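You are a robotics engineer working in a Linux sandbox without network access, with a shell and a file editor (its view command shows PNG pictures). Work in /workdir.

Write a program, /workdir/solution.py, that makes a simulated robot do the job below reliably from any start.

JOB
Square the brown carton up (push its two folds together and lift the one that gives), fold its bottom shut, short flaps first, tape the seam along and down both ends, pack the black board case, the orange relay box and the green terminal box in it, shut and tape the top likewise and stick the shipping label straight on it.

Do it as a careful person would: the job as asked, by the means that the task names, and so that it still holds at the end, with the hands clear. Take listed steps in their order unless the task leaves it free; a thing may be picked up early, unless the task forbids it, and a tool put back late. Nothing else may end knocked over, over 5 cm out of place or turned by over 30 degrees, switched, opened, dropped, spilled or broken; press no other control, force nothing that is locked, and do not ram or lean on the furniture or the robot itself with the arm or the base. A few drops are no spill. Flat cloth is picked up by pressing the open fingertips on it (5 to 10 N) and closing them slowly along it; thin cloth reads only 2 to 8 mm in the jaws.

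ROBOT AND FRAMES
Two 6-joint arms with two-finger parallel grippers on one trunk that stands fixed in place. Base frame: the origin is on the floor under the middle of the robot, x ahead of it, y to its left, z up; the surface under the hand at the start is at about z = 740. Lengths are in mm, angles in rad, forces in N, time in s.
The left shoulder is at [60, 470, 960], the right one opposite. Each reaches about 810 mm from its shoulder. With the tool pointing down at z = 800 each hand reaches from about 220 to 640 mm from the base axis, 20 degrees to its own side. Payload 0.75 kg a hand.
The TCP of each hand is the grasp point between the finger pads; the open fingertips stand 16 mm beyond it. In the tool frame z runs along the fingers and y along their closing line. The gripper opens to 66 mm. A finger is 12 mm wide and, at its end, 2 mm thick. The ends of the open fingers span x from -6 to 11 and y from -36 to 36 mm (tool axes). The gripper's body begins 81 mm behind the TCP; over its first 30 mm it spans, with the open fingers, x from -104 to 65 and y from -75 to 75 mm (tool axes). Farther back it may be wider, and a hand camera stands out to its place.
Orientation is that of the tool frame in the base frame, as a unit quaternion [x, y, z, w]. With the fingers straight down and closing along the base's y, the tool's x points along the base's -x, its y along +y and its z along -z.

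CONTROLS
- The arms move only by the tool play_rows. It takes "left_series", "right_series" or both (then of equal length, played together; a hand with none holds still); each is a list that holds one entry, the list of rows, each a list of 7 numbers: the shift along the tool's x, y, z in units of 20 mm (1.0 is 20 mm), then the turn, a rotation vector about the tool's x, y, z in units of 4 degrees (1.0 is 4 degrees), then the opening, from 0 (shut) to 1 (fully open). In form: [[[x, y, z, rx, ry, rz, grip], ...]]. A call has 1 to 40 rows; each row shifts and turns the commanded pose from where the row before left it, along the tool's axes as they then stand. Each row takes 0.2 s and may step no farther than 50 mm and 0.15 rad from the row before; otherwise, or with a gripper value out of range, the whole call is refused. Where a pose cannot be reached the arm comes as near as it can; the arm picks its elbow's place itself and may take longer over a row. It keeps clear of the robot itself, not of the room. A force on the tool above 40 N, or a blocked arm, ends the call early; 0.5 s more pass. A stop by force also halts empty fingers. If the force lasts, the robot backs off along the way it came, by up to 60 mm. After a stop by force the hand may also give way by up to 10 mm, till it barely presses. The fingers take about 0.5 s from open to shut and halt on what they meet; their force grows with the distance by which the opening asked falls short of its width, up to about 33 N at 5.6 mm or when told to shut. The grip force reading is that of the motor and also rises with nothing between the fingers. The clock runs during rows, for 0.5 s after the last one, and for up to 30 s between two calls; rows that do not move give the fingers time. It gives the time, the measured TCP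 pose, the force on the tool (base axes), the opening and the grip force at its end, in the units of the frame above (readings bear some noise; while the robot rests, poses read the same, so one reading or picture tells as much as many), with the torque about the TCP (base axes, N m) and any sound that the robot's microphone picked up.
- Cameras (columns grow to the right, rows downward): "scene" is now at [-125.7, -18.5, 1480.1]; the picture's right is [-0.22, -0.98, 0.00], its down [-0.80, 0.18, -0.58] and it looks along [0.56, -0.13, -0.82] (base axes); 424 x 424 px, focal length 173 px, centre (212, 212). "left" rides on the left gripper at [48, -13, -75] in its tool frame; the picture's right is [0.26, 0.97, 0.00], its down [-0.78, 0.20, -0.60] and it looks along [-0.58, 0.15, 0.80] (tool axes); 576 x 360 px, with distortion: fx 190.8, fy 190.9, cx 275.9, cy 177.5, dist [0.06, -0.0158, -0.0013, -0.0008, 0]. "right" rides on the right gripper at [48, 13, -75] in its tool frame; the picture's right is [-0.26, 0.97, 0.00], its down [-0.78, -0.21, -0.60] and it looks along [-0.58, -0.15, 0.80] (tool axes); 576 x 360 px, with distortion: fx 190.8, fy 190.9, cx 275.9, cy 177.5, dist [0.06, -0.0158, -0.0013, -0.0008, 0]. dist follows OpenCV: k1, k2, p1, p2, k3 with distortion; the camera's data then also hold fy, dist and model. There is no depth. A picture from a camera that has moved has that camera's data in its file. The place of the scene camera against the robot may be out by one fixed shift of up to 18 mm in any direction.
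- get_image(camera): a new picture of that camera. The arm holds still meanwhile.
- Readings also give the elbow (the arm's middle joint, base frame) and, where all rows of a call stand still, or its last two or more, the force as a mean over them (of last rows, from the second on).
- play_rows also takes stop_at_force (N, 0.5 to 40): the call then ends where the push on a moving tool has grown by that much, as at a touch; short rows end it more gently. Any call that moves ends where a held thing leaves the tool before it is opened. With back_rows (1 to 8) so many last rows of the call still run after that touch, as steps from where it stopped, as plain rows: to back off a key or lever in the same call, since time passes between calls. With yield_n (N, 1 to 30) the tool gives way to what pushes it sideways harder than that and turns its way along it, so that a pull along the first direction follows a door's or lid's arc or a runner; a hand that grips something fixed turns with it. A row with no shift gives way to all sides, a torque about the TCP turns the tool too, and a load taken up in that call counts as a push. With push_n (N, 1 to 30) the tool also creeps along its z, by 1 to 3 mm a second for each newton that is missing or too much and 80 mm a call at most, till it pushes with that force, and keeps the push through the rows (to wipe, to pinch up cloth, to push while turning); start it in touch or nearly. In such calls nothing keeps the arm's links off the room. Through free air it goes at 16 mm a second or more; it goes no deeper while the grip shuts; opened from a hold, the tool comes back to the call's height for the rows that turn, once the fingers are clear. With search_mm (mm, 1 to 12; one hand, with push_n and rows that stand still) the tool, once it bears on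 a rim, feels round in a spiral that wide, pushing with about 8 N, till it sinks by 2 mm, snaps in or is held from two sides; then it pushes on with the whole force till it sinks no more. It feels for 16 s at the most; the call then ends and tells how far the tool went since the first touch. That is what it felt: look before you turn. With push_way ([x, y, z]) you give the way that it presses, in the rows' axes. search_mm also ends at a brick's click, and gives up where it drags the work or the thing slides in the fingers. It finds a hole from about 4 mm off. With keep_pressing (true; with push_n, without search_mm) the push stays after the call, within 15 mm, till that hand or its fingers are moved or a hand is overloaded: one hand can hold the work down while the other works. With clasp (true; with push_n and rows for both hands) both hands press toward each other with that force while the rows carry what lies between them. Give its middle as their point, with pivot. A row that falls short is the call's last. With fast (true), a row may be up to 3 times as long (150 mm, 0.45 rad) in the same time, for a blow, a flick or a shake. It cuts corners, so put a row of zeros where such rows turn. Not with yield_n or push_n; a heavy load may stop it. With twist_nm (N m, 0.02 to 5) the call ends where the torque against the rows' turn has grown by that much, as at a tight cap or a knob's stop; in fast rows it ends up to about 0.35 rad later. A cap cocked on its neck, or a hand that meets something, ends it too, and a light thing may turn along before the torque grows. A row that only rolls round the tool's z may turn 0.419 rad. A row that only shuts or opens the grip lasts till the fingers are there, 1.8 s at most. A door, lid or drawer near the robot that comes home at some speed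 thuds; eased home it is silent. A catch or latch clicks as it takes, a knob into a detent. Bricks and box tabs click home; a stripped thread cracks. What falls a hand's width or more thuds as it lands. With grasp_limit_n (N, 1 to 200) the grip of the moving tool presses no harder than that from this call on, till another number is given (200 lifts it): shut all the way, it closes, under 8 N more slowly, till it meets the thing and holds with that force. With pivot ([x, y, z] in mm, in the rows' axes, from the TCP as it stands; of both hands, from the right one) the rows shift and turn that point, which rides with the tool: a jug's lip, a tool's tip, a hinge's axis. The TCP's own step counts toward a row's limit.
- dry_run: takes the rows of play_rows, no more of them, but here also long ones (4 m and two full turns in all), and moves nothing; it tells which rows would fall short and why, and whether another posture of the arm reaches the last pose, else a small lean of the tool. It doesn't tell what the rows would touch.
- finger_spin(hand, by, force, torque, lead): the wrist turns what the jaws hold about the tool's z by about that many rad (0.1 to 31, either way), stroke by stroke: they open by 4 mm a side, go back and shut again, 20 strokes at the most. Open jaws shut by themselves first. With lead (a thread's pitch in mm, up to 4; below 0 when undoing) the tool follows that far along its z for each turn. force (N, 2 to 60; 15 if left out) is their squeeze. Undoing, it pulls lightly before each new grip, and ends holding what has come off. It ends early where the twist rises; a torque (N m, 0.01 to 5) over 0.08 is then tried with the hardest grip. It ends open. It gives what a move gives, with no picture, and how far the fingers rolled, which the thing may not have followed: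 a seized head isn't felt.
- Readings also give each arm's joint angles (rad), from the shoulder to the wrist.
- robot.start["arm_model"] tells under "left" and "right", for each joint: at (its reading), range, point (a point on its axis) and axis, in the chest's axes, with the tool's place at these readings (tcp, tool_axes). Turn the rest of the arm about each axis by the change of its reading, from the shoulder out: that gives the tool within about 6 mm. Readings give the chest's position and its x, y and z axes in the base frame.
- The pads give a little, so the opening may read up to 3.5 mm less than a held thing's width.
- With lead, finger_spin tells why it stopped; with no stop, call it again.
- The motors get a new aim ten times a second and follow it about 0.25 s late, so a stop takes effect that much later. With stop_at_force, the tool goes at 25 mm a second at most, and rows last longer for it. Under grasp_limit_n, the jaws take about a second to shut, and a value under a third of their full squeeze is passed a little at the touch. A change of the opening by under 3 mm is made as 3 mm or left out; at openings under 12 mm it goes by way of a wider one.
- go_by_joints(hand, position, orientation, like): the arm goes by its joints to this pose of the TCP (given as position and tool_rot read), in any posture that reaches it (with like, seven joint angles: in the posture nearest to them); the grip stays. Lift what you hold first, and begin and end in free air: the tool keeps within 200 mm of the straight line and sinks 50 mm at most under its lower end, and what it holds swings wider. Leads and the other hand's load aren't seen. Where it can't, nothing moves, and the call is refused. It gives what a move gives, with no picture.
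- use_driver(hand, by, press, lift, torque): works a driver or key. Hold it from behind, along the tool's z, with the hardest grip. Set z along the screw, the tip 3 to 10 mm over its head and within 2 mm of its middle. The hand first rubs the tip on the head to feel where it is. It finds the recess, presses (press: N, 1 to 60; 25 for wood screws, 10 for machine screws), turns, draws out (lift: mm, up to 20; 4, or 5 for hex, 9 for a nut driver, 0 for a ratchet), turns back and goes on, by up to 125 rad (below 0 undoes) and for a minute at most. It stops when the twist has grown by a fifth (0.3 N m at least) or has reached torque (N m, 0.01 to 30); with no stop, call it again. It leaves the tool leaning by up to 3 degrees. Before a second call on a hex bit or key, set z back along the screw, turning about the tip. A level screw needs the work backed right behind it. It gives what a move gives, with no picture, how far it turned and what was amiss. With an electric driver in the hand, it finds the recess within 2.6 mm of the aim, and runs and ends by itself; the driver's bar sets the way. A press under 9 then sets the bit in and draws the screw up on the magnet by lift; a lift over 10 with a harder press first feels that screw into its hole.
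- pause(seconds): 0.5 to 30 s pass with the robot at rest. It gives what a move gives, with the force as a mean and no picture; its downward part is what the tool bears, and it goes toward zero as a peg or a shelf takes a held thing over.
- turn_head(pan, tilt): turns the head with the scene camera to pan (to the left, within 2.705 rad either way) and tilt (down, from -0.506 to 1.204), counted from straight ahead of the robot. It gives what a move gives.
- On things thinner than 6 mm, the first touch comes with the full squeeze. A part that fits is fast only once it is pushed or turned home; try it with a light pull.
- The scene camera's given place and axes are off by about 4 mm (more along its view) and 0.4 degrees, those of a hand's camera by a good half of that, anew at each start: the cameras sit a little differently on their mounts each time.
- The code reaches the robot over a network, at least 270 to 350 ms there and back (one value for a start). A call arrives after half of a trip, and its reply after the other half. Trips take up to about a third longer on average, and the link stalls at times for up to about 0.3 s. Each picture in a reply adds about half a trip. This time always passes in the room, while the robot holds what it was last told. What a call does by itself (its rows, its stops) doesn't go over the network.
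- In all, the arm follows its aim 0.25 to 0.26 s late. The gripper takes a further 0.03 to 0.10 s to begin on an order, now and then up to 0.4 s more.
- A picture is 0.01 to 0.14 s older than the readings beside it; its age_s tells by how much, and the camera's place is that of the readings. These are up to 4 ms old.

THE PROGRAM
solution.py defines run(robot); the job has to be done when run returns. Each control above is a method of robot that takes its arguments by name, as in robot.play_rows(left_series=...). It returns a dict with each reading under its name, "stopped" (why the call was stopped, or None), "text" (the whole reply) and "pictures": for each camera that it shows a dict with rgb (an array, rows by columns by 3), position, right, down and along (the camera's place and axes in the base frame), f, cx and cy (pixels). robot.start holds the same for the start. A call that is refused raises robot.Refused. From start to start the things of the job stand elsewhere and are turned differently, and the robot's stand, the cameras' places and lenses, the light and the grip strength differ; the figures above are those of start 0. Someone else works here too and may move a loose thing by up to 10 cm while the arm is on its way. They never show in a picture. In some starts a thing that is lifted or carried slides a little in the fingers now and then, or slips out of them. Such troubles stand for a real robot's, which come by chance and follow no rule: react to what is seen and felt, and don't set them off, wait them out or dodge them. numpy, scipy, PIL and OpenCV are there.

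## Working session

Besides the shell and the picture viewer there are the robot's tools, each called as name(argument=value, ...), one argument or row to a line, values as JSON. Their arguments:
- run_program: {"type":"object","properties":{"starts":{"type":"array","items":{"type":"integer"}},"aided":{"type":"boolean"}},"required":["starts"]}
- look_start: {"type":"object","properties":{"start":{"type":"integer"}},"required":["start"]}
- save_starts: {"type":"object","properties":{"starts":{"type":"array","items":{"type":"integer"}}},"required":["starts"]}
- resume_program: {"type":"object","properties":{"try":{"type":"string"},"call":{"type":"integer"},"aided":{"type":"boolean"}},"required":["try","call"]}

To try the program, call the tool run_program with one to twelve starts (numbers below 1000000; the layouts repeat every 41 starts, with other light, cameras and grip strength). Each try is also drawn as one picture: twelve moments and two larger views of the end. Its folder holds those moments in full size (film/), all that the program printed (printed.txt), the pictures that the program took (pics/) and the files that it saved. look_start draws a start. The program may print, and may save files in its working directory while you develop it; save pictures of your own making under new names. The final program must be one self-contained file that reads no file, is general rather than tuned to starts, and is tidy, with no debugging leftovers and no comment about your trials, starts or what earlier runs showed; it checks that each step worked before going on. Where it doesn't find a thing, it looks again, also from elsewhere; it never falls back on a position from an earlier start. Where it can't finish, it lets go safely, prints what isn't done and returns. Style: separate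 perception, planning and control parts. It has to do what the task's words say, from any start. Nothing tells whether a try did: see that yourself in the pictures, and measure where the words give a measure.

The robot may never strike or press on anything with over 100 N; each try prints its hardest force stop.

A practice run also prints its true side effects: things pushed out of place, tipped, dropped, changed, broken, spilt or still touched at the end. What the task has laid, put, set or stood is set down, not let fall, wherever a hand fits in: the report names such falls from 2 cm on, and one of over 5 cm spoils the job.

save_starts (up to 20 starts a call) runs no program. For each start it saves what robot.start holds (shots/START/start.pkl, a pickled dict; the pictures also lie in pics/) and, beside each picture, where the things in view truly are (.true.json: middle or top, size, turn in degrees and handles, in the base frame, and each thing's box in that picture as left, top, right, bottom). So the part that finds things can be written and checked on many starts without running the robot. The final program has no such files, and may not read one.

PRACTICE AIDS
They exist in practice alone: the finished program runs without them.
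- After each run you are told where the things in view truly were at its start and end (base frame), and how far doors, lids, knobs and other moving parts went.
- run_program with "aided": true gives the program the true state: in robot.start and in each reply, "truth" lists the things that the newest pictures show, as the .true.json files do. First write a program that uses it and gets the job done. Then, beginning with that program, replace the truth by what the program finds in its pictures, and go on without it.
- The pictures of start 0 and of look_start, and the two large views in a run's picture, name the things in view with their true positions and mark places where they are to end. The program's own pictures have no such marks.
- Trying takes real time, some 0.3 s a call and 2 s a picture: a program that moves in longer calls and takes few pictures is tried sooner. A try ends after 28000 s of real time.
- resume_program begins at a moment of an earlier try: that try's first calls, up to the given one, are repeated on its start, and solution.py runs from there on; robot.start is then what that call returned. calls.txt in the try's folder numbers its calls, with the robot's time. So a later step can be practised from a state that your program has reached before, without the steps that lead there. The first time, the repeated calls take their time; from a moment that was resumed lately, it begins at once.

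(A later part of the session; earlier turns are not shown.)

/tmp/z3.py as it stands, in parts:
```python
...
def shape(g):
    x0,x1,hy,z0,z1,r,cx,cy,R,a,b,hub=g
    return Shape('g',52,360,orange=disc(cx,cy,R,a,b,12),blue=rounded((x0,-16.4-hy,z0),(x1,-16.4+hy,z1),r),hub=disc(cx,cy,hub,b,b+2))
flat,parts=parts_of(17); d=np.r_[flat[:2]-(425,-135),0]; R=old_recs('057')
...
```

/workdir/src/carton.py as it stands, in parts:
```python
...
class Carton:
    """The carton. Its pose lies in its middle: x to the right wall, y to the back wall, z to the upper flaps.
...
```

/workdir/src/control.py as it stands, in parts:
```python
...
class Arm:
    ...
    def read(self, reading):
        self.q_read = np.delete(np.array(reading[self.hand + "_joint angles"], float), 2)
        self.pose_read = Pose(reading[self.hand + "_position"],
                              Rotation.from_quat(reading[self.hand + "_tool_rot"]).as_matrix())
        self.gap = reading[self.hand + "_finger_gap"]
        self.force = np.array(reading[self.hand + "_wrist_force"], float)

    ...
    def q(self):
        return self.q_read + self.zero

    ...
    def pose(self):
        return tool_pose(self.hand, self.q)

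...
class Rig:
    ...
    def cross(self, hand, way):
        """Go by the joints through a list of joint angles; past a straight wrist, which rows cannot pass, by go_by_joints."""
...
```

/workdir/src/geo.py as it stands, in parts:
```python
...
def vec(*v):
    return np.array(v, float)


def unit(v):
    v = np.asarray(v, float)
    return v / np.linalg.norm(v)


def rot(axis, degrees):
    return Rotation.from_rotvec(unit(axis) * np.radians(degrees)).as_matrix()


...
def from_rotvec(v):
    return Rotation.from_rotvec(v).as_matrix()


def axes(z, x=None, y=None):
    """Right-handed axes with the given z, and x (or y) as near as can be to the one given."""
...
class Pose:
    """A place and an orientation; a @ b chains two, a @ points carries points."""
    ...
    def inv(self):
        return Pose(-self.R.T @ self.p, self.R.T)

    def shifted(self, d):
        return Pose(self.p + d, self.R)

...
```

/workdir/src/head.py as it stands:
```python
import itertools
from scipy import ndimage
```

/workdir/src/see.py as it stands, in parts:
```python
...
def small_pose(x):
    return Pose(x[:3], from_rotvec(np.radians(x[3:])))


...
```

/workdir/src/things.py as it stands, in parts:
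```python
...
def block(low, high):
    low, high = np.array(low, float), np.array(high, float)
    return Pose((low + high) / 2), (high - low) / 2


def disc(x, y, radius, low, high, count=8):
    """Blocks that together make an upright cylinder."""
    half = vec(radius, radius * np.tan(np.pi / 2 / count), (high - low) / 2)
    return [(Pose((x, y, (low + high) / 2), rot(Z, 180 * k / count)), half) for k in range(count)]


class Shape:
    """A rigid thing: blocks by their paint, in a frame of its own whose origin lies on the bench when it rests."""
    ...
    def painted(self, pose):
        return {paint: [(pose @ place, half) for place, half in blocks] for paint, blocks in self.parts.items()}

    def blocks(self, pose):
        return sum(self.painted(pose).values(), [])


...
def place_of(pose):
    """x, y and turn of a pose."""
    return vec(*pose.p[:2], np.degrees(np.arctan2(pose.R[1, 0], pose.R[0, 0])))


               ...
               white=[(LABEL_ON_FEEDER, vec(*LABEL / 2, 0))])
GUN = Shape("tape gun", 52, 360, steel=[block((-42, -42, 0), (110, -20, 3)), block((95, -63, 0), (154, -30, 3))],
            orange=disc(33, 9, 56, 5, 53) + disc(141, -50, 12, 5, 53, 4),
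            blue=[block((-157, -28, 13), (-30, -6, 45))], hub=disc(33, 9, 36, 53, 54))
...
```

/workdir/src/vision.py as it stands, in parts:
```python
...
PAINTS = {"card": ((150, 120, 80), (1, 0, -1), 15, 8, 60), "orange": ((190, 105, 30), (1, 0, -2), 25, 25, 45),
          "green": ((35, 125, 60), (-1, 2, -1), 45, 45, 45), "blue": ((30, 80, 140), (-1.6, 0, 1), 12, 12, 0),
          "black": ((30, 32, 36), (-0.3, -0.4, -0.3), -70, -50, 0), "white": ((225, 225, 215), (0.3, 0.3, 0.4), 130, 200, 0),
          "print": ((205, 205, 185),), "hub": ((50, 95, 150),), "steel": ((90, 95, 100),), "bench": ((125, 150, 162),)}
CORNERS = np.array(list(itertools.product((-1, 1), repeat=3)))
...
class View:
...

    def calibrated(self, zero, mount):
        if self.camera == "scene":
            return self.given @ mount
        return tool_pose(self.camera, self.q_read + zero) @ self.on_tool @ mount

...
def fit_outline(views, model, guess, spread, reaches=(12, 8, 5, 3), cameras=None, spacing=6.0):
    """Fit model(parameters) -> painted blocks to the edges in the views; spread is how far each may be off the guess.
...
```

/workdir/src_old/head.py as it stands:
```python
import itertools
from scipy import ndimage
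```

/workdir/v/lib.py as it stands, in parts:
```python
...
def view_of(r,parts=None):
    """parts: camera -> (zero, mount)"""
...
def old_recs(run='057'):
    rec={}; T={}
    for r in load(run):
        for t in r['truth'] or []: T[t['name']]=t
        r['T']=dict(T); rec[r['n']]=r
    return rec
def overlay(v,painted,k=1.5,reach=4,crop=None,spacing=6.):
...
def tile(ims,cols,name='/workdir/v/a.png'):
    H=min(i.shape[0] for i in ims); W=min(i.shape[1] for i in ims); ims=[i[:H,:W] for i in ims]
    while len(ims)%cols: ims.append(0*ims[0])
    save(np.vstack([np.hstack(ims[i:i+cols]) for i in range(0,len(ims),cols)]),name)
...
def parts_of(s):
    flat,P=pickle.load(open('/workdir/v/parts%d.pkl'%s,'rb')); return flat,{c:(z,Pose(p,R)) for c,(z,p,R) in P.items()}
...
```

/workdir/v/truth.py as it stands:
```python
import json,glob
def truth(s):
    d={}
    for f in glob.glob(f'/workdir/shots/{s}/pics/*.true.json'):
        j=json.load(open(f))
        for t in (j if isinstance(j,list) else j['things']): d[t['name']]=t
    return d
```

View /workdir/v/a.png

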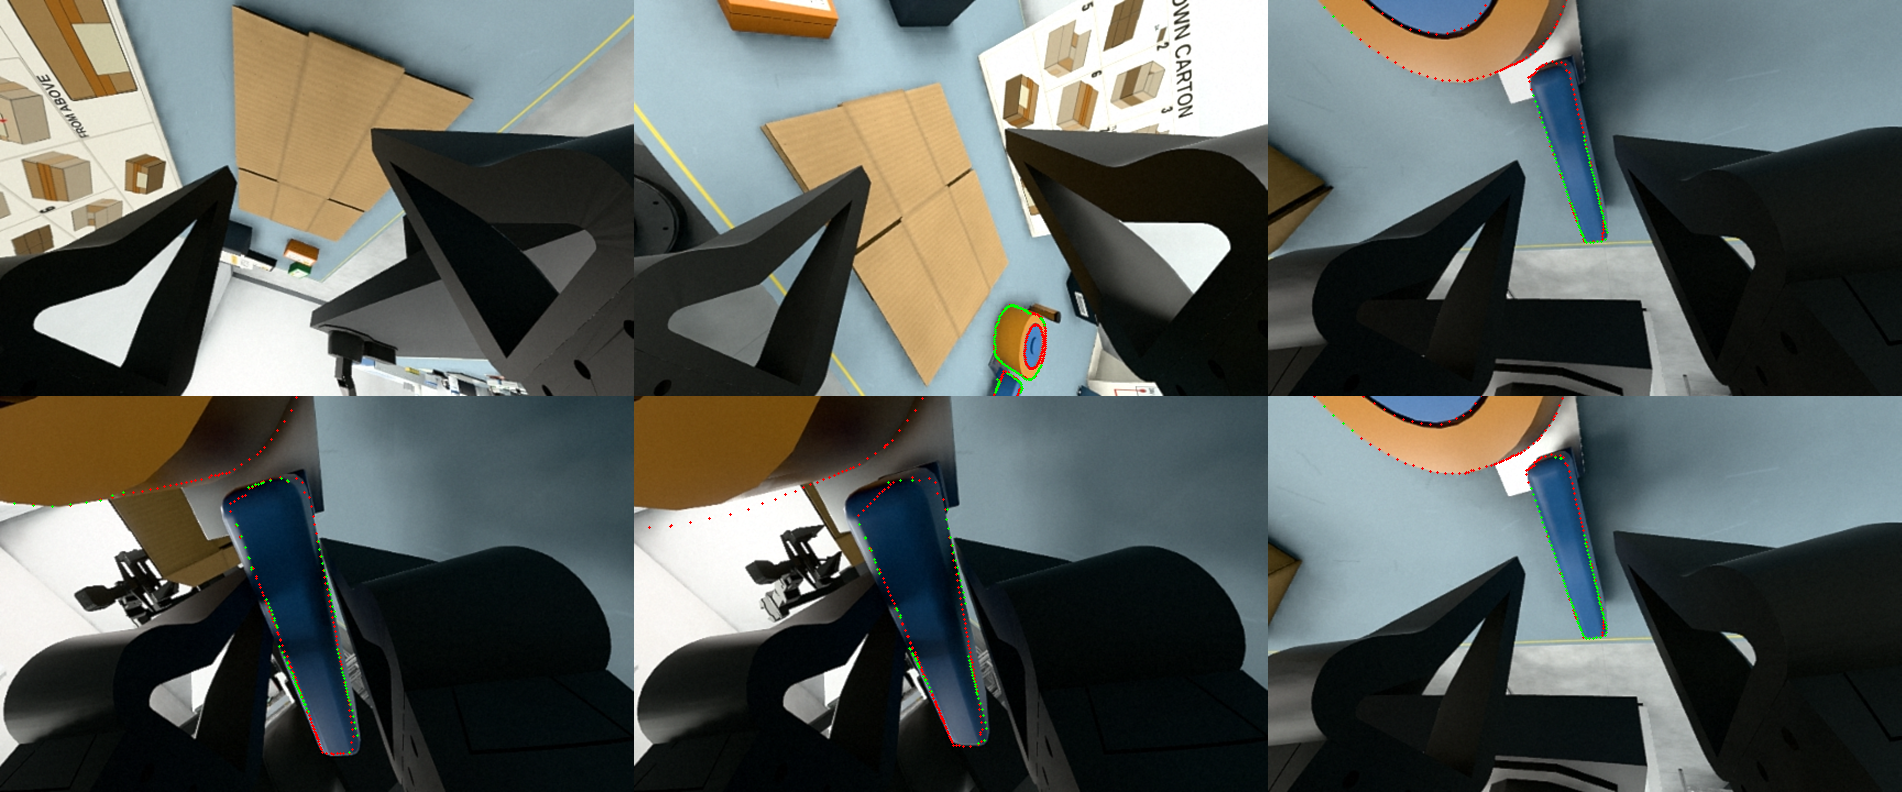

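```bash
cd /workdir && cat > /tmp/z4.py <<'E'
import sys; sys.path.insert(0,'/workdir/v')
from lib import *
R=old_recs('057'); ims=[]
for n in (78,87,102):
    rgb=cv2.GaussianBlur(np.float32(R[n]['pic']['rgb']),(0,0),.7)
    for mix,k in (((0,-1,1),4),((-1,0,1),2),((1,0,-1),1.2)):
        ims.append(np.repeat(np.uint8(np.clip(60+k*(rgb@vec(*mix)),0,255))[...,None],3,2))
tile(ims,3)
rgb=R[87]['pic']['rgb']
for y in (110,200,290):
    print(y,[tuple(map(int,rgb[y,x])) for x in range(200,340,10)])
E
timeout 300 python3 /tmp/z4.py
```

```text
110 [(115, 121, 120), (76, 96, 118), (15, 50, 82), (11, 48, 76), (6, 42, 73), (4, 39, 68), (5, 34, 59), (4, 30, 50), (49, 72, 84), (140, 160, 168), (136, 156, 165), (133, 156, 163), (132, 155, 163), (133, 154, 162)]
200 [(0, 6, 13), (1, 7, 16), (0, 6, 13), (1, 1, 0), (27, 36, 47), (15, 42, 69), (8, 41, 69), (8, 43, 72), (8, 40, 65), (2, 16, 29), (20, 40, 49), (133, 150, 155), (14, 17, 18), (22, 26, 31)]
290 [(5, 8, 6), (7, 7, 3), (6, 6, 4), (3, 9, 15), (4, 10, 16), (163, 161, 159), (48, 46, 43), (11, 13, 7), (114, 131, 155), (62, 80, 102), (49, 70, 95), (20, 48, 74), (43, 60, 77), (6, 11, 8)]
```

View /workdir/v/a.png

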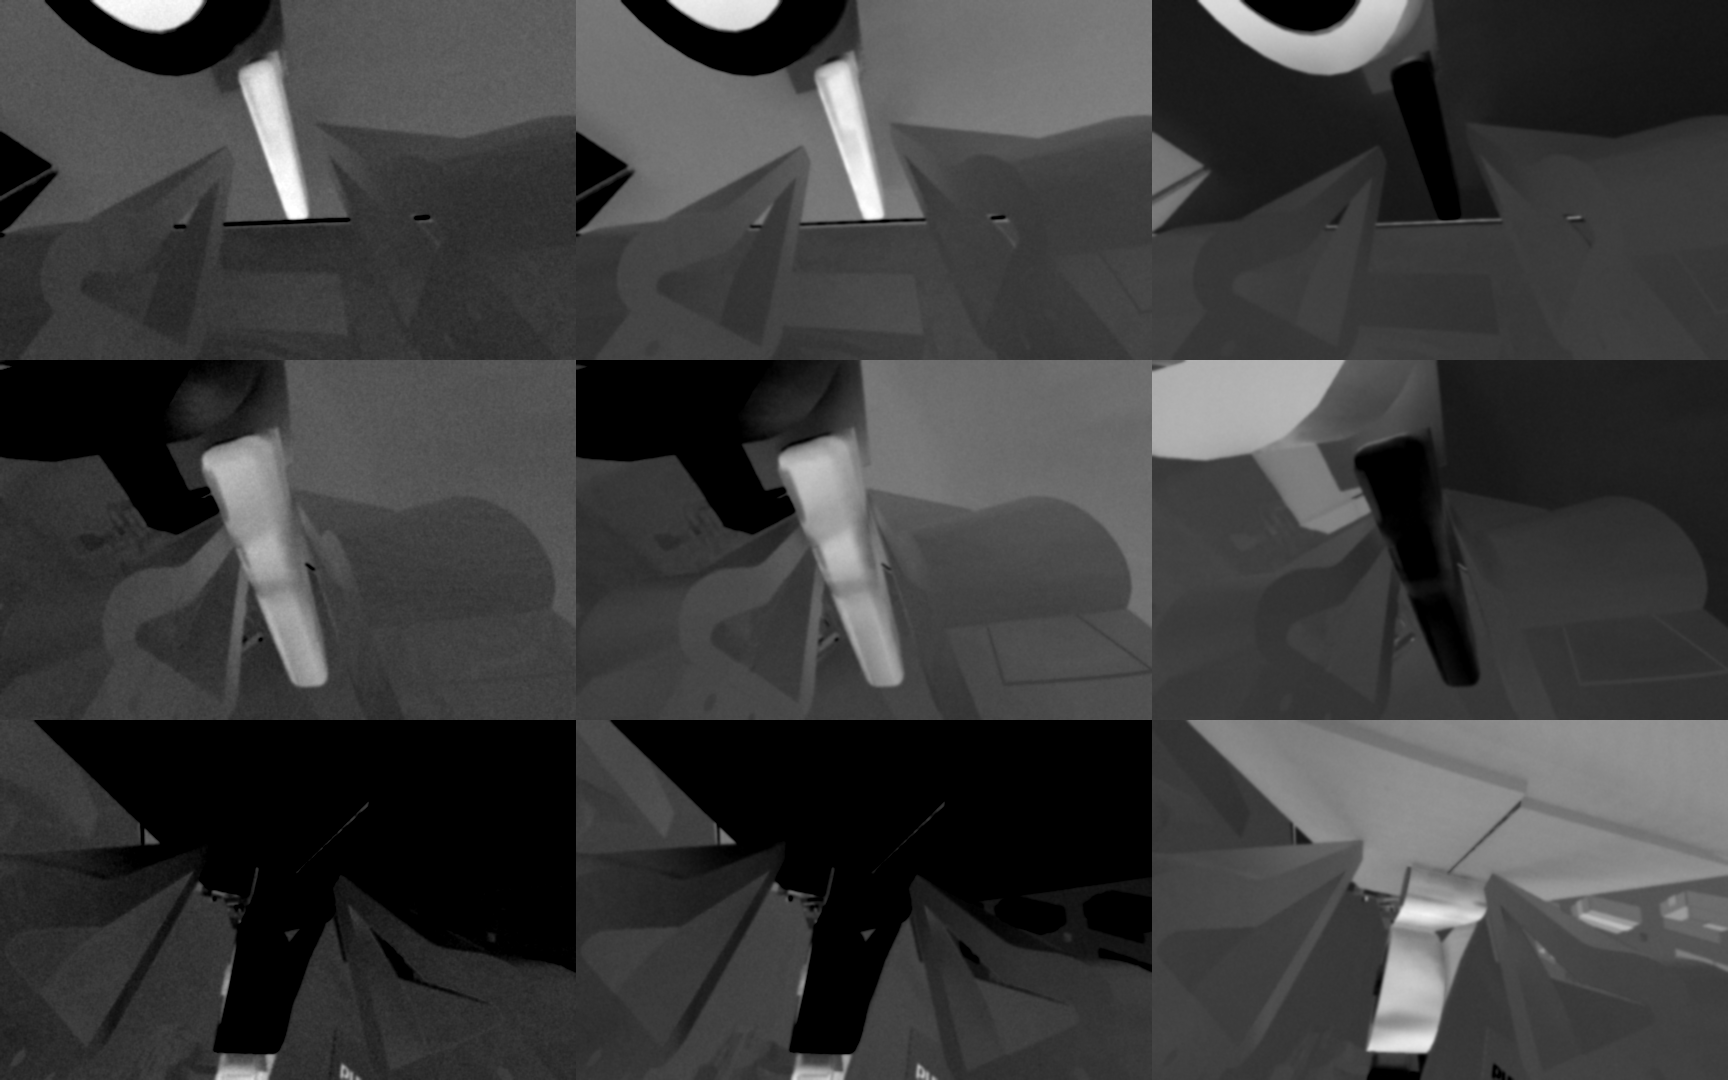

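```bash
cd /workdir && python3 - <<'E'
s=open('src/vision.py').read()
s=s.replace('"blue": ((30, 80, 140), (-1.6, 0, 1), 12, 12, 0),','"blue": ((30, 80, 140), (0, -2, 2), 36, 38, 0),\n          "tape": ((190, 115, 35), (1, 0, -1), 50, 80, 0),')
open('src/vision.py','w').write(s)
E
sed -i "s/orange=disc/tape=disc/" /tmp/z3.py; timeout 300 python3 /tmp/z3.py
```

```text
[ 447.7 -530.2    5. ] [ 447.7 -531.2    5.4] [ 448.4 -532.7    5.9]
[-149.5  -20.1   10.6   12.6   43.9    2.9   39.4   10.8   52.9    4.5   53.7   35. ]
[1.4 1.2 0.2 0.5 0.7 1.1 1.2 0.4 0.2 0.4 0.4 3. ]
[-0.9 -0.1  0.7  0.5  5.8 -1.  -2.6  0.6  3.   1.   1.4 -2. ]
[[  0  13  84  55 125  44   0 193 175  73  67 170]
 [  0  21  85  59 151  44   0 212 233 213 230 226]]
```

View /workdir/v/a.png

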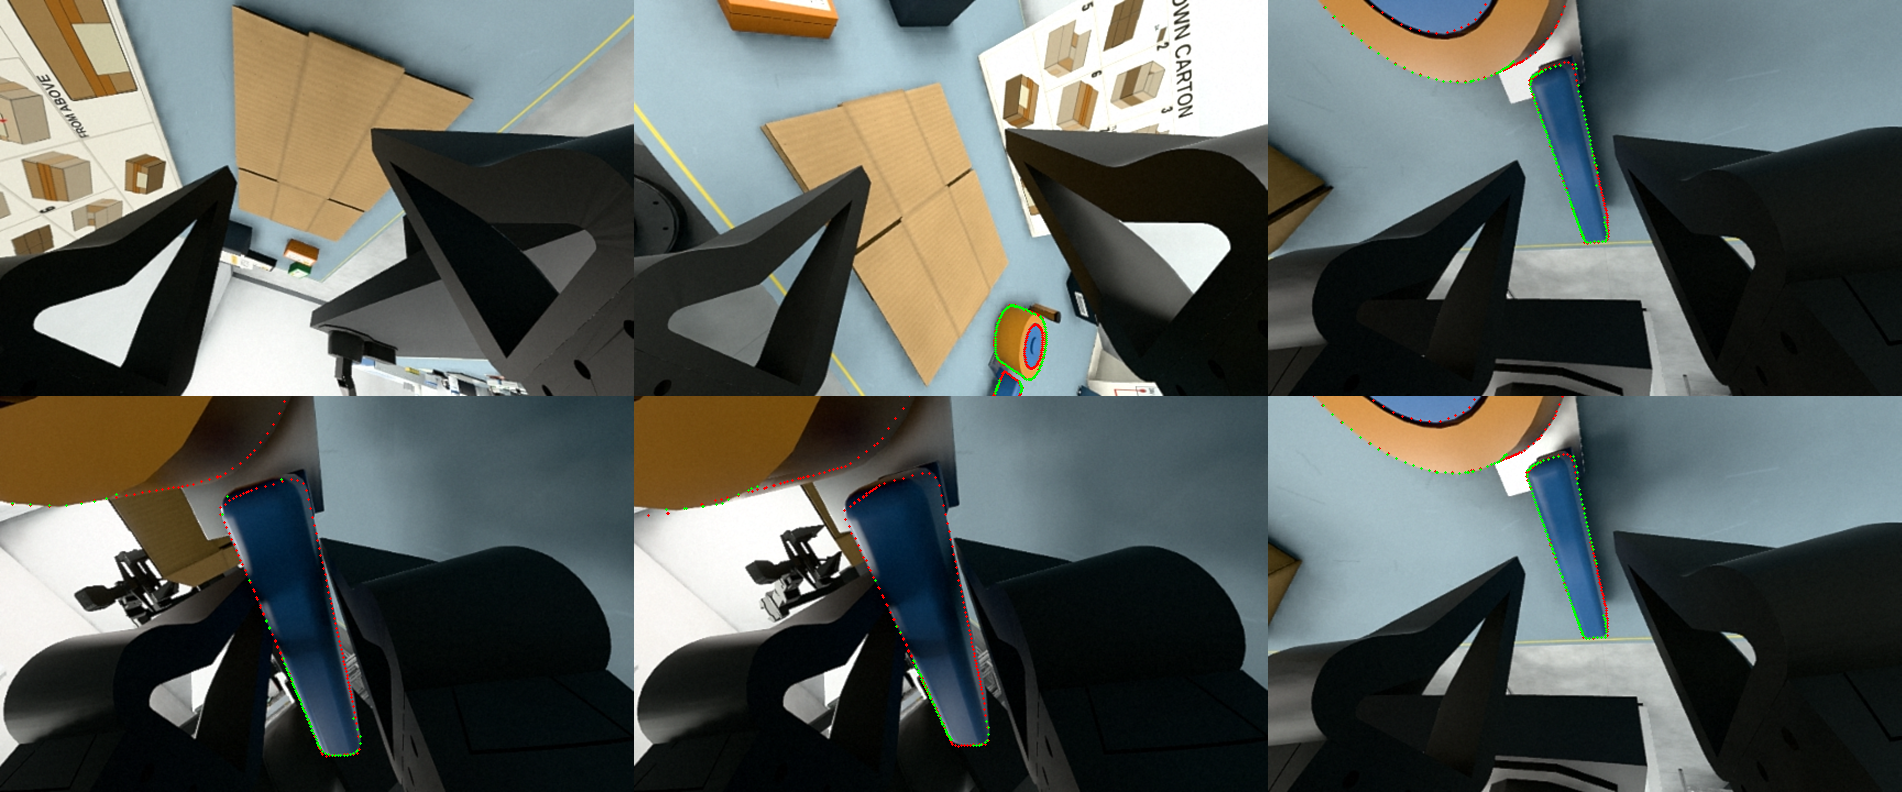

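```bash
cd /workdir && python3 - <<'E'
s=open('src/things.py').read()
i=s.index('GUN = Shape')
s=s[:i]+'''GUN = Shape("tape gun", 54, 360, steel=[block((-42, -42, 0), (110, -20, 3)), block((95, -63, 0), (154, -30, 3))],
            tape=disc(39.4, 10.6, 53, 4.5, 53.5, 12), hub=disc(39.4, 10.6, 35, 54, 55, 4), roller=disc(141, -50, 13, 4.5, 53.5, 2),
            blue=[(Pose((-85, -16.4, 28.5)), vec(65, 11, 16) - cut) for cut in ((1, 3, 0), (1, 0, 3))])
ROLLER = vec(141, -50, 29)                     # the middle of the gun's roller
'''
open('src/things.py','w').write(s)
s=open('src/vision.py').read()
s=s.replace('"steel": ((90, 95, 100),),','"steel": ((90, 95, 100),), "roller": ((90, 60, 25),),\n         ')
s=s.replace('''    def calibrated(self''','''    def coarse(self):
        """The view at half its size, in which the soft edges of what is near the lens are sharp."""
        view = copy.copy(self)
        view.rgb, view.focal, view.centre = cv2.pyrDown(self.rgb), self.focal / 2, self.centre / 2
        return view

    def calibrated(self''')
open('src/vision.py','w').write(s)
open('src/head.py','w').write('import copy\nimport itertools\n')
E
grep -n -B1 "grip" runs/057*/log.txt | grep -A1 -E "#(86|91|90|101|116|364|367|377|391) " | cut -c1-120
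cat > /tmp/z5.py <<'E'
import sys; sys.path.insert(0,'/workdir/v')
from lib import *
flat,parts=parts_of(17); d=np.r_[flat[:2]-(425,-135),0]; R=old_recs('057')
GRIP=Pose((-55,-17,20),axes(-Z,x=X)); ims=[]
for ns in ((87,),(365,),(93,),(369,),(102,),(103,),(102,103),(378,),(379,),(378,379),(128,),(403,)):
    vs=[view_of(R[n],parts) for n in ns]; T=vs[0].tools['right']; t=R[ns[-1]]['T']['blue tape gun']
    for i,v in enumerate(vs):
        if v.camera=='right': v.hidden=[]; vs[i]=v.coarse(); vs[i].raw=np.uint8(vs[i].rgb)
    G=T@GRIP.inv(); h=G.R.T@(vec(*t['handles'][0])-t['centre']); w=np.cross(unit(vec(-93.7,-16.4,0)),unit(h)); G=Pose(t['centre']+d,G.R@from_rotvec(w))@Pose(-29*Z)
    m=lambda x:GUN.painted(T@small_pose(x)@GRIP.inv())
    t0=time.time(); x,dd,cn=fit_outline(vs,m,vec(3,0,0,0,4,0),(5,1,4,2,7,2),(24,16,10,6,4,3) if vs[0].camera!='right' else (16,12,8,5,3,2),spacing=3.)
    G2=T@small_pose(x)@GRIP.inv(); print(ns,vs[0].camera,x,dd,cn.ravel(),'true pivot',np.degrees(w)[1:],'roller err',G.R.T@(G2@ROLLER-G@ROLLER),'%.2f'%(time.time()-t0))
    if len(ns)==1: ims.append(overlay(vs[0],m(x),2 if vs[0].camera=='right' else 1,reach=3,spacing=3.))
tile(ims,4)
E
timeout 300 python3 /tmp/z5.py
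```

```text
99-#86 R(396 -592 807) e(-2 -0 -2)2 F(7 -7 -12) g21.8  
100:   grip [-54.  -18.   -7.3] [6.4 0.3]
--
124-#101 L(343 -110 929) e(-9 -5 -1)1 F(-3 5 26) R(416 -220 1104) e(-3 7 -7)3 F(-4 -6 -1) g21.8  heard: rip, rip, rip 
125:   grip [-60.3 -15.8  -7.8] [12.3  0.6] roller [-27.4   0.3  12.3]
--
143-#116 R(270 123 1032) e(1 1 3)0 F(0 17 -9) g21.8  
144:   grip [-59.7 -18.8  -2.2] [11.  0.] roller [-140.8    7.6   -8.2]
--
432-#364 R(398 -594 808) e(-1 -0 -1)2 F(6 -7 -12) g21.8  
433:   grip [-55.2 -19.2  -8. ] [ 3.7 -0.4]
--
455-#377 L(353 -106 855) e(-11 -6 -2)1 F(-4 4 27) R(438 -215 1034) e(-1 2 -4)2 F(-3 -7 4) g21.8  heard: rip, rip, rip 
456:   grip [-61.6 -16.4  -8.9] [ 8.8 -0.6] roller [-19.8  -6.4  15. ]
--
473-#391 R(262 118 957) e(1 -0 2)1 F(-1 -12 -1) g21.8  
474:   grip [-61.  -18.5  -4.3] [ 9.  -0.2] roller [-138.9    1.5   -7.4]
(87,) right [ 2.7  0.1 -1.3  0.3 -4.2  1.1] [0.3 0.7 1.1 1.7 0.7 0.5] [ 70 177] true pivot [6.4 0.2] roller err [ 1.2 -5.9  9.8] 0.11
(365,) right [ 3.  -0.5 -2.1 -0.4 -1.   2.1] [0.3 0.7 1.4 1.7 0.8 0.5] [ 68 187] true pivot [ 3.7 -0.4] roller err [ 0.8 -7.7 12.2] 0.11
(93,) scene [ 1.3 -0.   0.9 -0.4 -6.6  0.5] [0.8 1.  0.9 1.8 1.  1.6] [183 268] true pivot [7.3 0.8] roller err [-3.8 -3.3  0.4] 0.12
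(369,) scene [ 2.  -0.  -1.4 -0.1 -3.8 -0.4] [0.9 1.  1.  1.9 1.1 1.8] [156 256] true pivot [5.5 0.4] roller err [-2.9  0.1  5.8] 0.12
(102,) left [ -0.2  -0.1   4.   -0.  -12.4  -0.2] [0.8 0.9 0.9 0.6 0.4 0.7] [157 232] true pivot [12.6  0. ] roller err [-4.4  2.9 -3.1] 0.12
(103,) scene [  4.7   0.1   2.6   0.3 -11.9   0.7] [0.9 1.  1.2 1.9 1.3 1.4] [128 200] true pivot [12.6  0. ] roller err [-0.6 -0.5  0.6] 0.12
(102, 103) left [  1.9   0.1   2.9   0.3 -12.6   0.8] [0.7 0.7 0.6 0.6 0.4 0.5] [ 81 162 128 203] true pivot [12.6  0. ] roller err [-3.2 -0.7 -2.8] 0.22
(378,) left [ 1.8 -0.1  1.7 -0.  -9.3 -0.4] [0.8 1.  0.3 0.2 0.2 0.7] [539 602] true pivot [ 8.8 -0.6] roller err [-3.8  4.3 -3.9] 0.12
(379,) scene [ 5.9  0.   1.6  0.4 -9.8 -0.2] [1.1 1.  1.2 1.9 1.2 1.3] [104 160] true pivot [9.  0.2] roller err [-0.5  1.8 -4.6] 0.12
(378, 379) left [ 2.5 -0.2  1.9 -0.2 -9.3  0.2] [0.7 0.7 0.3 0.2 0.2 0.5] [522 586 102 158] true pivot [9.  0.2] roller err [-4.   0.5 -3.2] 0.23
(128,) scene [ 6.4 -0.2 -1.7 -0.1 -9.9  1.6] [2.5 0.9 3.3 2.  4.1 1.6] [38 55] true pivot [13.6 -2.5] roller err [ 0.2  2.8 19. ] 0.12
(403,) scene [  5.7  -0.1  -1.9  -0.2 -13.    1.7] [3.2 0.9 3.  1.9 3.1 1.5] [45 46] true pivot [13.3 -3.2] roller err [-1.   4.8  5.5] 0.11
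```

View /workdir/v/a.png

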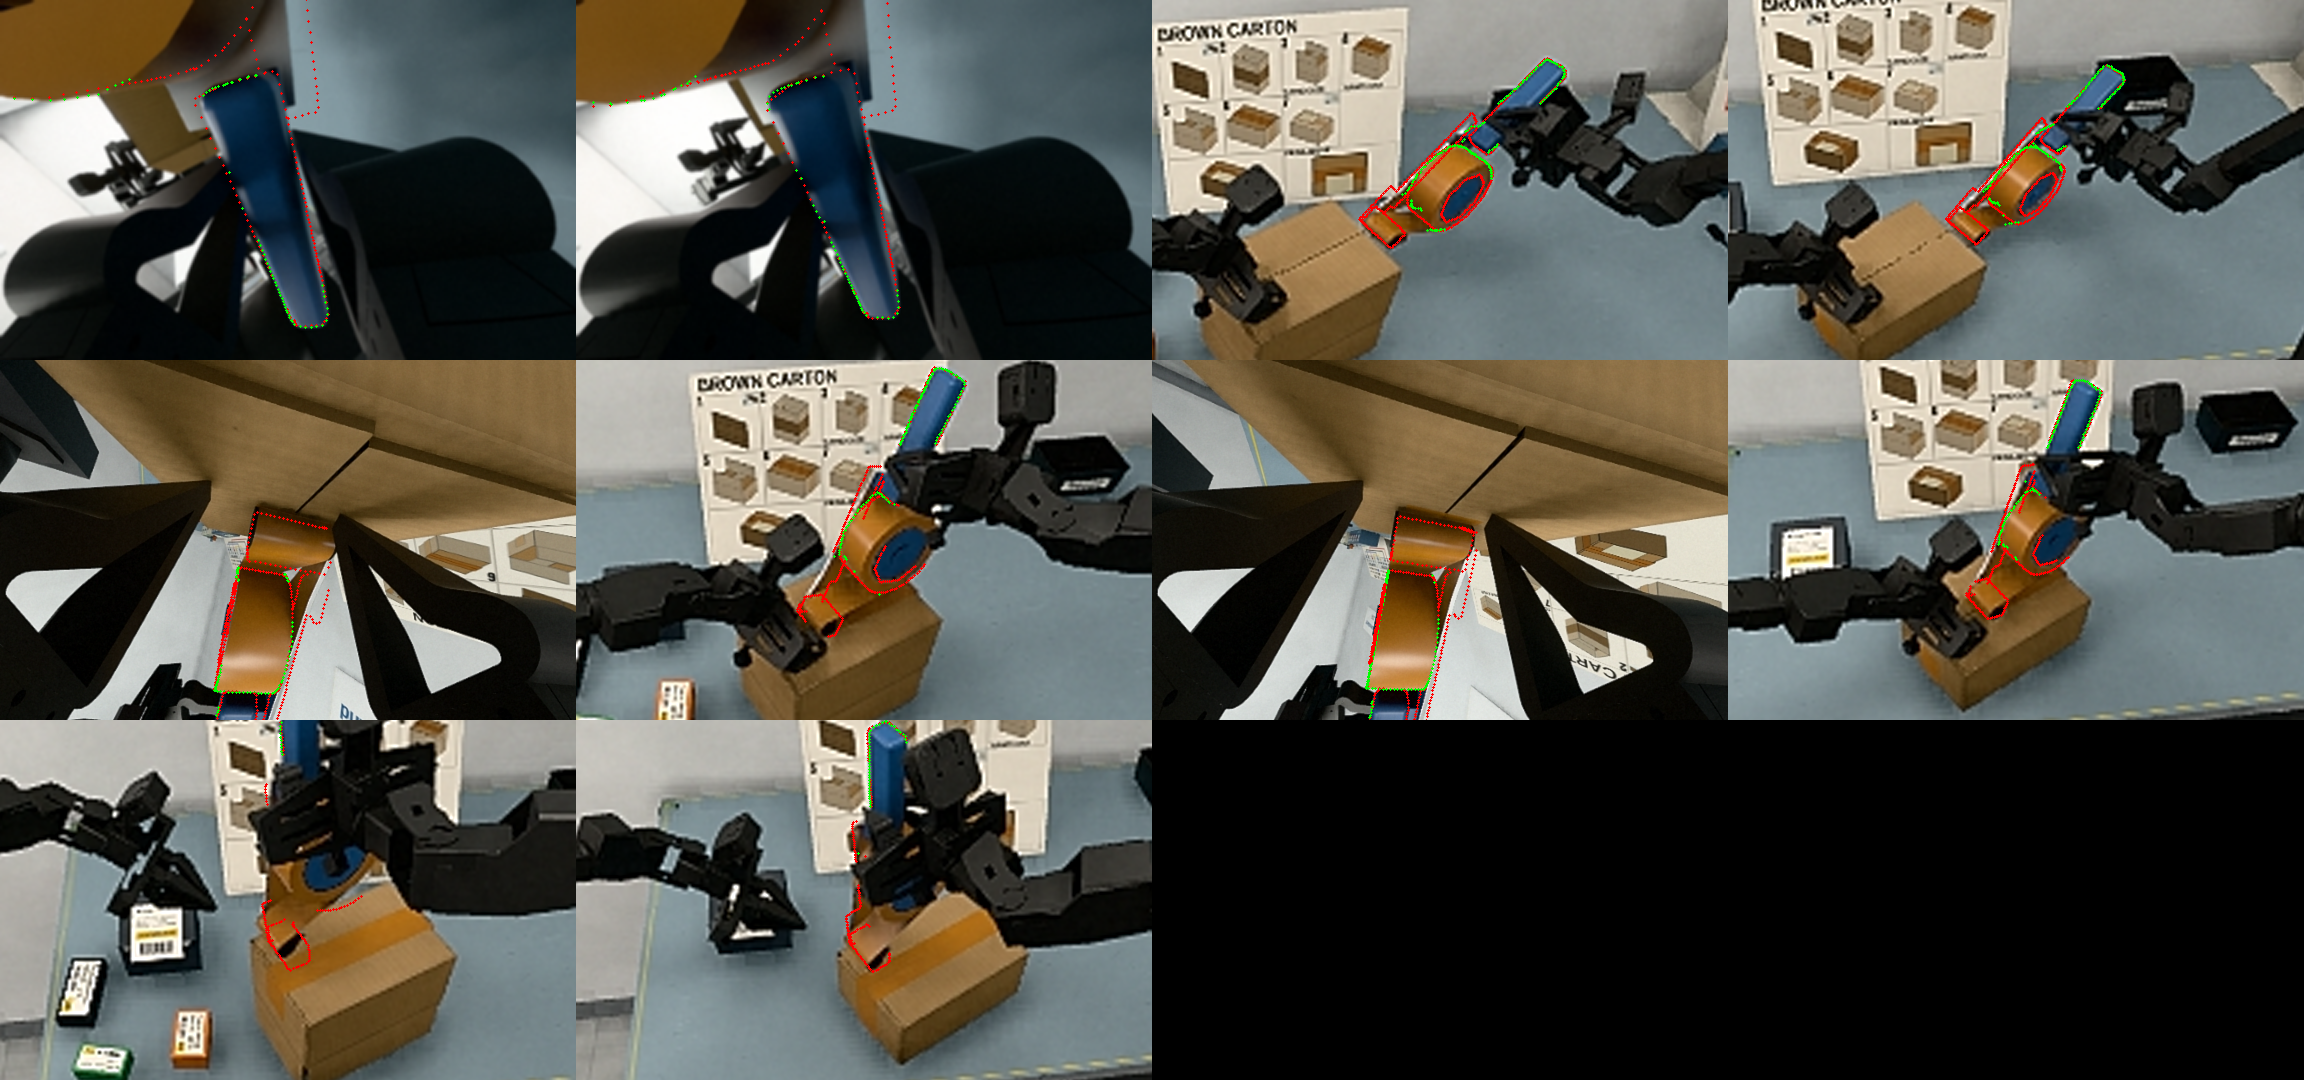

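```bash
cd /workdir && cat > /tmp/z6.py <<'E'
import sys; sys.path.insert(0,'/workdir/v')
from lib import *
flat,parts=parts_of(17); d=np.r_[flat[:2]-(425,-135),0]; R=old_recs('057')
def true_carton(r,flipped):
    T=r['T']; seen={t['name'] for t in r['truth']}; c=vec(*T['brown carton']['centre']); A=[];Bv=[]
    for n,v in (('front bottom flap',-X),('front top flap',X),('back bottom flap',X),('back top flap',-X),('left wall',-Y),('back wall',-Y)):
        n='brown carton '+n
        if n in seen: A.append(v); Bv.append(T[n]['axis'])
    Rm=Rotation.align_vectors(Bv,A)[0].as_matrix(); th=T['brown carton left wall']['now']
    F=Pose(c+1.6*Rm[:,2],Rm); B=Pose(F@vec(75*np.cos(np.radians(th)),0,75*np.sin(np.radians(th))),F.R)
    g=lambda e,ss:[T.get('brown carton %s %s flap'%(s,e),{}).get('now',0) for s in ss]
    K=B.shifted(d)@Pose(R=rot(X,90))
    if flipped: ss=('back','right','front','left'); return Carton(K@Pose(R=rot(X,180)),180-th,g('top',ss),g('bottom',ss))
    ss=('front','right','back','left'); return Carton(K,th,g('bottom',ss),g('top',ss))
rng=np.random.default_rng(0); ims=[]
for ns in ((20,),(20,23),(32,),(53,),(61,),(73,),(73,74),(93,),(103,),(128,),(128,141,143),(157,151,152),(165,),(173,),(189,),(205,),(241,),(312,),(329,),(350,351),(369,),(403,),(440,),(479,)):
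    vs=[view_of(R[n],parts) for n in ns]; c=true_carton(R[ns[0]],ns[0]>160); p=np.r_[place_of(c.pose),c.angle,c.upper]
    t=R[ns[0]]['T']['blue tape gun']
    if ns[0] in (93,103,128,369,403):
        for v in vs[:1]: v.hidden+=GUN.blocks(v.tools['right']@Pose(R=rot(Y,-10))@Pose((-55,-17,20),axes(-Z,x=X)).inv())
    def m(q): return {'card':Carton(Pose(vec(*q[:2],c.pose.p[2]),rot(Z,q[2]-p[2])@c.pose.R),q[3],q[4:],c.lower).blocks()}
    E=[]; t0=time.time()
    for k in range(3):
        sp=np.r_[10,10,4,5,np.where(c.upper>80,1,8)]; g=p+rng.normal(size=8)*sp*.8
        x,dd,cn=fit_outline(vs,m,g,sp,(24,16,10,6,4,3)); E.append(x-p)
    E=np.array(E); print(ns,'%.0f'%c.angle,c.upper.round(),'err',E.mean(0)[:4],E.mean(0)[4:].round(),'sd',E.std(0)[:3],'doubt',dd[:4],cn.ravel(),'%.2f'%((time.time()-t0)/3))
    if len(ns)==1: ims.append(overlay(vs[0],m(x),.8,reach=2))
tile(ims,4)
E
timeout 300 python3 /tmp/z6.py
```

```text
Traceback (most recent call last):
  File "/tmp/z6.py", line 18, in <module>
    t=R[ns[0]]['T']['blue tape gun']
      ~~~~~~~~~~~~~^^^^^^^^^^^^^^^^^
KeyError: 'blue tape gun'
```

View /workdir/v/a.png

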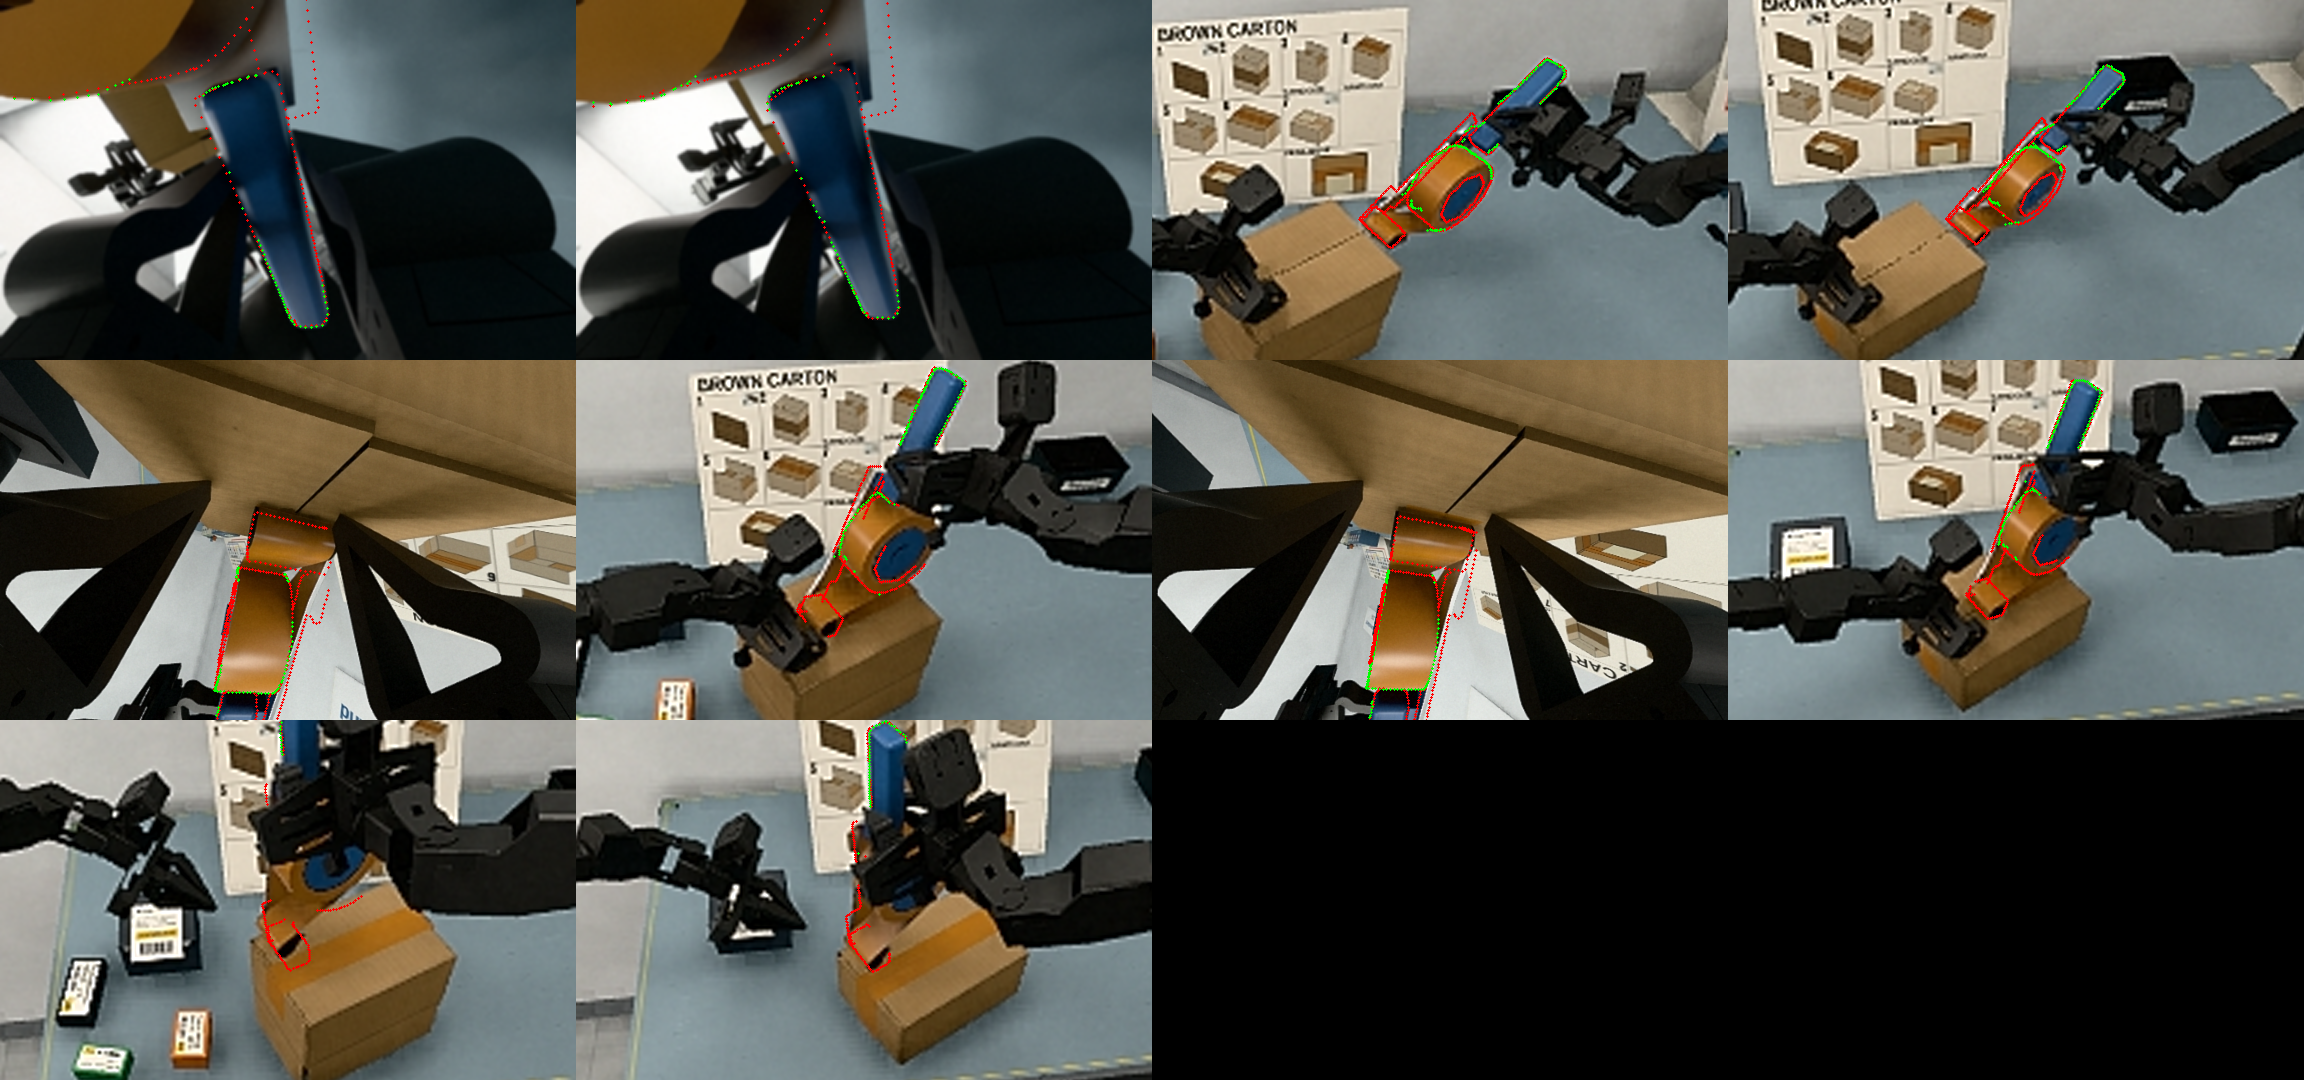

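```bash
cd /workdir && sed -i "/t=R\[ns\[0\]\]\['T'\]\['blue tape gun'\]/d; s/overlay(vs\[0\],m(x),.8/overlay(vs[0],m(x),.6/; s/tile(ims,4)/tile(ims,5)/" /tmp/z6.py && timeout 300 python3 /tmp/z6.py
```

```text
(20,) 85 [ 0. -0.  0.  0.] err [ 1.3  0.3 -0.   0.7] [-3.  0. -1. -0.] sd [2.8 0.1 0.1] doubt [4.6 1.2 0.7 0.9] [155 216] 0.13
(20, 23) 85 [ 0. -0.  0.  0.] err [-0.6 -1.2  0.3 -0.7] [0. 2. 1. 1.] sd [1.5 0.5 0. ] doubt [2.5 1.1 0.6 0.8] [150 205  74 165] 0.19
(32,) 84 [ 0. -0. -2.  0.] err [-0.5  0.3  0.2 -0.2] [-0. -4.  1. -1.] sd [0.2 0.2 0.2] doubt [1.3 1.1 1.  1.1] [123 202] 0.13
(53,) 87 [-1. 92.  0. 94.] err [ 0.4  1.2 -0.  -0.1] [-2.  0.  2.  1.] sd [0.1 0.1 0.2] doubt [1.2 0.9 0.9 0.9] [127 178] 0.13
(61,) 88 [90. 90. 25. 97.] err [ 0.2  0.9 -0.2 -0.2] [-0.  1.  0.  0.] sd [0.  0.1 0.2] doubt [1.3 1.  0.9 1.1] [105 138] 0.13
(73,) 88 [90. 90. 90. 90.] err [-0.1  0.8 -0.5  0.3] [ 0.  0. -0.  0.] sd [0.2 0.3 0.3] doubt [1.2 1.1 0.9 1.4] [135 158] 0.13
(73, 74) 88 [90. 90. 90. 90.] err [-0.   0.2 -0.1 -0.6] [ 0.  0. -0. -1.] sd [0.1 0.  0.1] doubt [0.8 0.7 0.6 0.7] [137 160  38  67] 0.18
(93,) 88 [90. 90. 90. 90.] err [-0.5  0.4 -0.1  0. ] [ 0. -0. -0. -0.] sd [0.1 0.1 0.2] doubt [1.2 1.2 0.9 1.3] [112 156] 0.15
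(103,) 88 [90. 90. 90. 90.] err [-1.1  1.1 -0.2  1. ] [-0. -0. -0. -0.] sd [0.3 0.8 0.1] doubt [1.3 2.  0.9 2.3] [106 110] 0.15
(128,) 88 [90. 90. 90. 90.] err [-0.7  0.7 -0.1 -0.4] [-1. -1. -1. -1.] sd [0.1 0.1 0.2] doubt [1.2 0.9 0.9 0.8] [126 161] 0.16
(128, 141, 143) 88 [90. 90. 90. 90.] err [-0.2  0.5  0.4  0.3] [ 1. -0.  0.  1.] sd [0. 0. 0.] doubt [0.5 0.3 0.3 0.4] [129 160 121 137  78  96] 0.27
(157, 151, 152) 88 [90. 90. 90. 90.] err [-0.2  1.3 -0.   0.1] [-1. -0.  0.  0.] sd [0.1 0.  0. ] doubt [0.8 0.4 0.7 0.4] [176 227  18  54  18  56] 0.25
(165,) 92 [ 1. -0. -0.  0.] err [-0.1  0.6 -0.3 -0.4] [ 2.  2.  2. -8.] sd [0.1 0.1 0.1] doubt [1.2 1.1 0.8 1.1] [147 173] 0.13
(173,) 92 [ 1. -0. -0.  0.] err [ 0.3 -0.2  0.4 -0.4] [ 2.  2.  2. -1.] sd [0.1 0.  0.2] doubt [1.2 1.  0.9 1. ] [150 152] 0.13
(189,) 92 [-32.  -0.  -0.   0.] err [0.6 0.1 0.7 0. ] [2. 1. 3. 7.] sd [0.3 1.3 0.2] doubt [1.3 1.1 1.  1.4] [179 214] 0.13
(205,) 92 [-32.  -0.  -0.   0.] err [ 0.4 -0.   0.5 -0. ] [-0.  0.  2.  1.] sd [0.4 1.2 0.1] doubt [1.3 1.1 1.1 1.4] [176 212] 0.14
(241,) 92 [-32.  -0.  -0.   0.] err [0.7 0.7 0.1 1.1] [1. 1. 2. 4.] sd [0.5 1.6 0.4] doubt [1.3 1.2 1.2 1.5] [162 203] 0.14
(312,) 92 [-32.  -0.   0.   0.] err [-0.3  0.6 -0.1 -0.7] [ 0.  1.  3. -0.] sd [0.5 0.3 0.4] doubt [2.  1.1 1.1 1.1] [127 177] 0.14
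(329,) 92 [-32.  96.   1.  99.] err [0.2 0.8 0.1 0.9] [ 2.  1.  2. -0.] sd [0.3 0.3 0.1] doubt [1.6 1.3 0.9 1.4] [102 150] 0.14
(350, 351) 90 [90. 90. 90. 90.] err [-1.4  1.3 -0.1  0.5] [-1. -1. -2.  0.] sd [0.7 1.2 0.1] doubt [1.4 2.3 0.6 2.6] [104 105  33  46] 0.19
(369,) 90 [90. 90. 90. 90.] err [-0.8  1.1  0.   0.7] [ 0. -0. -0. -1.] sd [0.2 0.3 0.1] doubt [1.7 2.4 0.9 2.5] [84 95] 0.15
(403,) 90 [90. 90. 90. 90.] err [ 0.1 -0.1 -0.  -0.8] [ 1.  0. -0.  0.] sd [0.2 0.  0.2] doubt [1.3 1.1 0.9 1.2] [87 91] 0.15
(440,) 90 [90. 90. 90. 90.] err [-0.  -0.2 -0.1 -1. ] [ 0.  1.  1. -0.] sd [0.2 0.2 0.1] doubt [1.2 1.  0.8 1.1] [153 154] 0.13
(479,) 90 [90. 90. 90. 90.] err [-1.   0.1  0.2 -1.1] [ 0. -1.  0.  0.] sd [0.2 0.3 0.4] doubt [1.5 1.2 1.2 1.1] [107 125] 0.13
```

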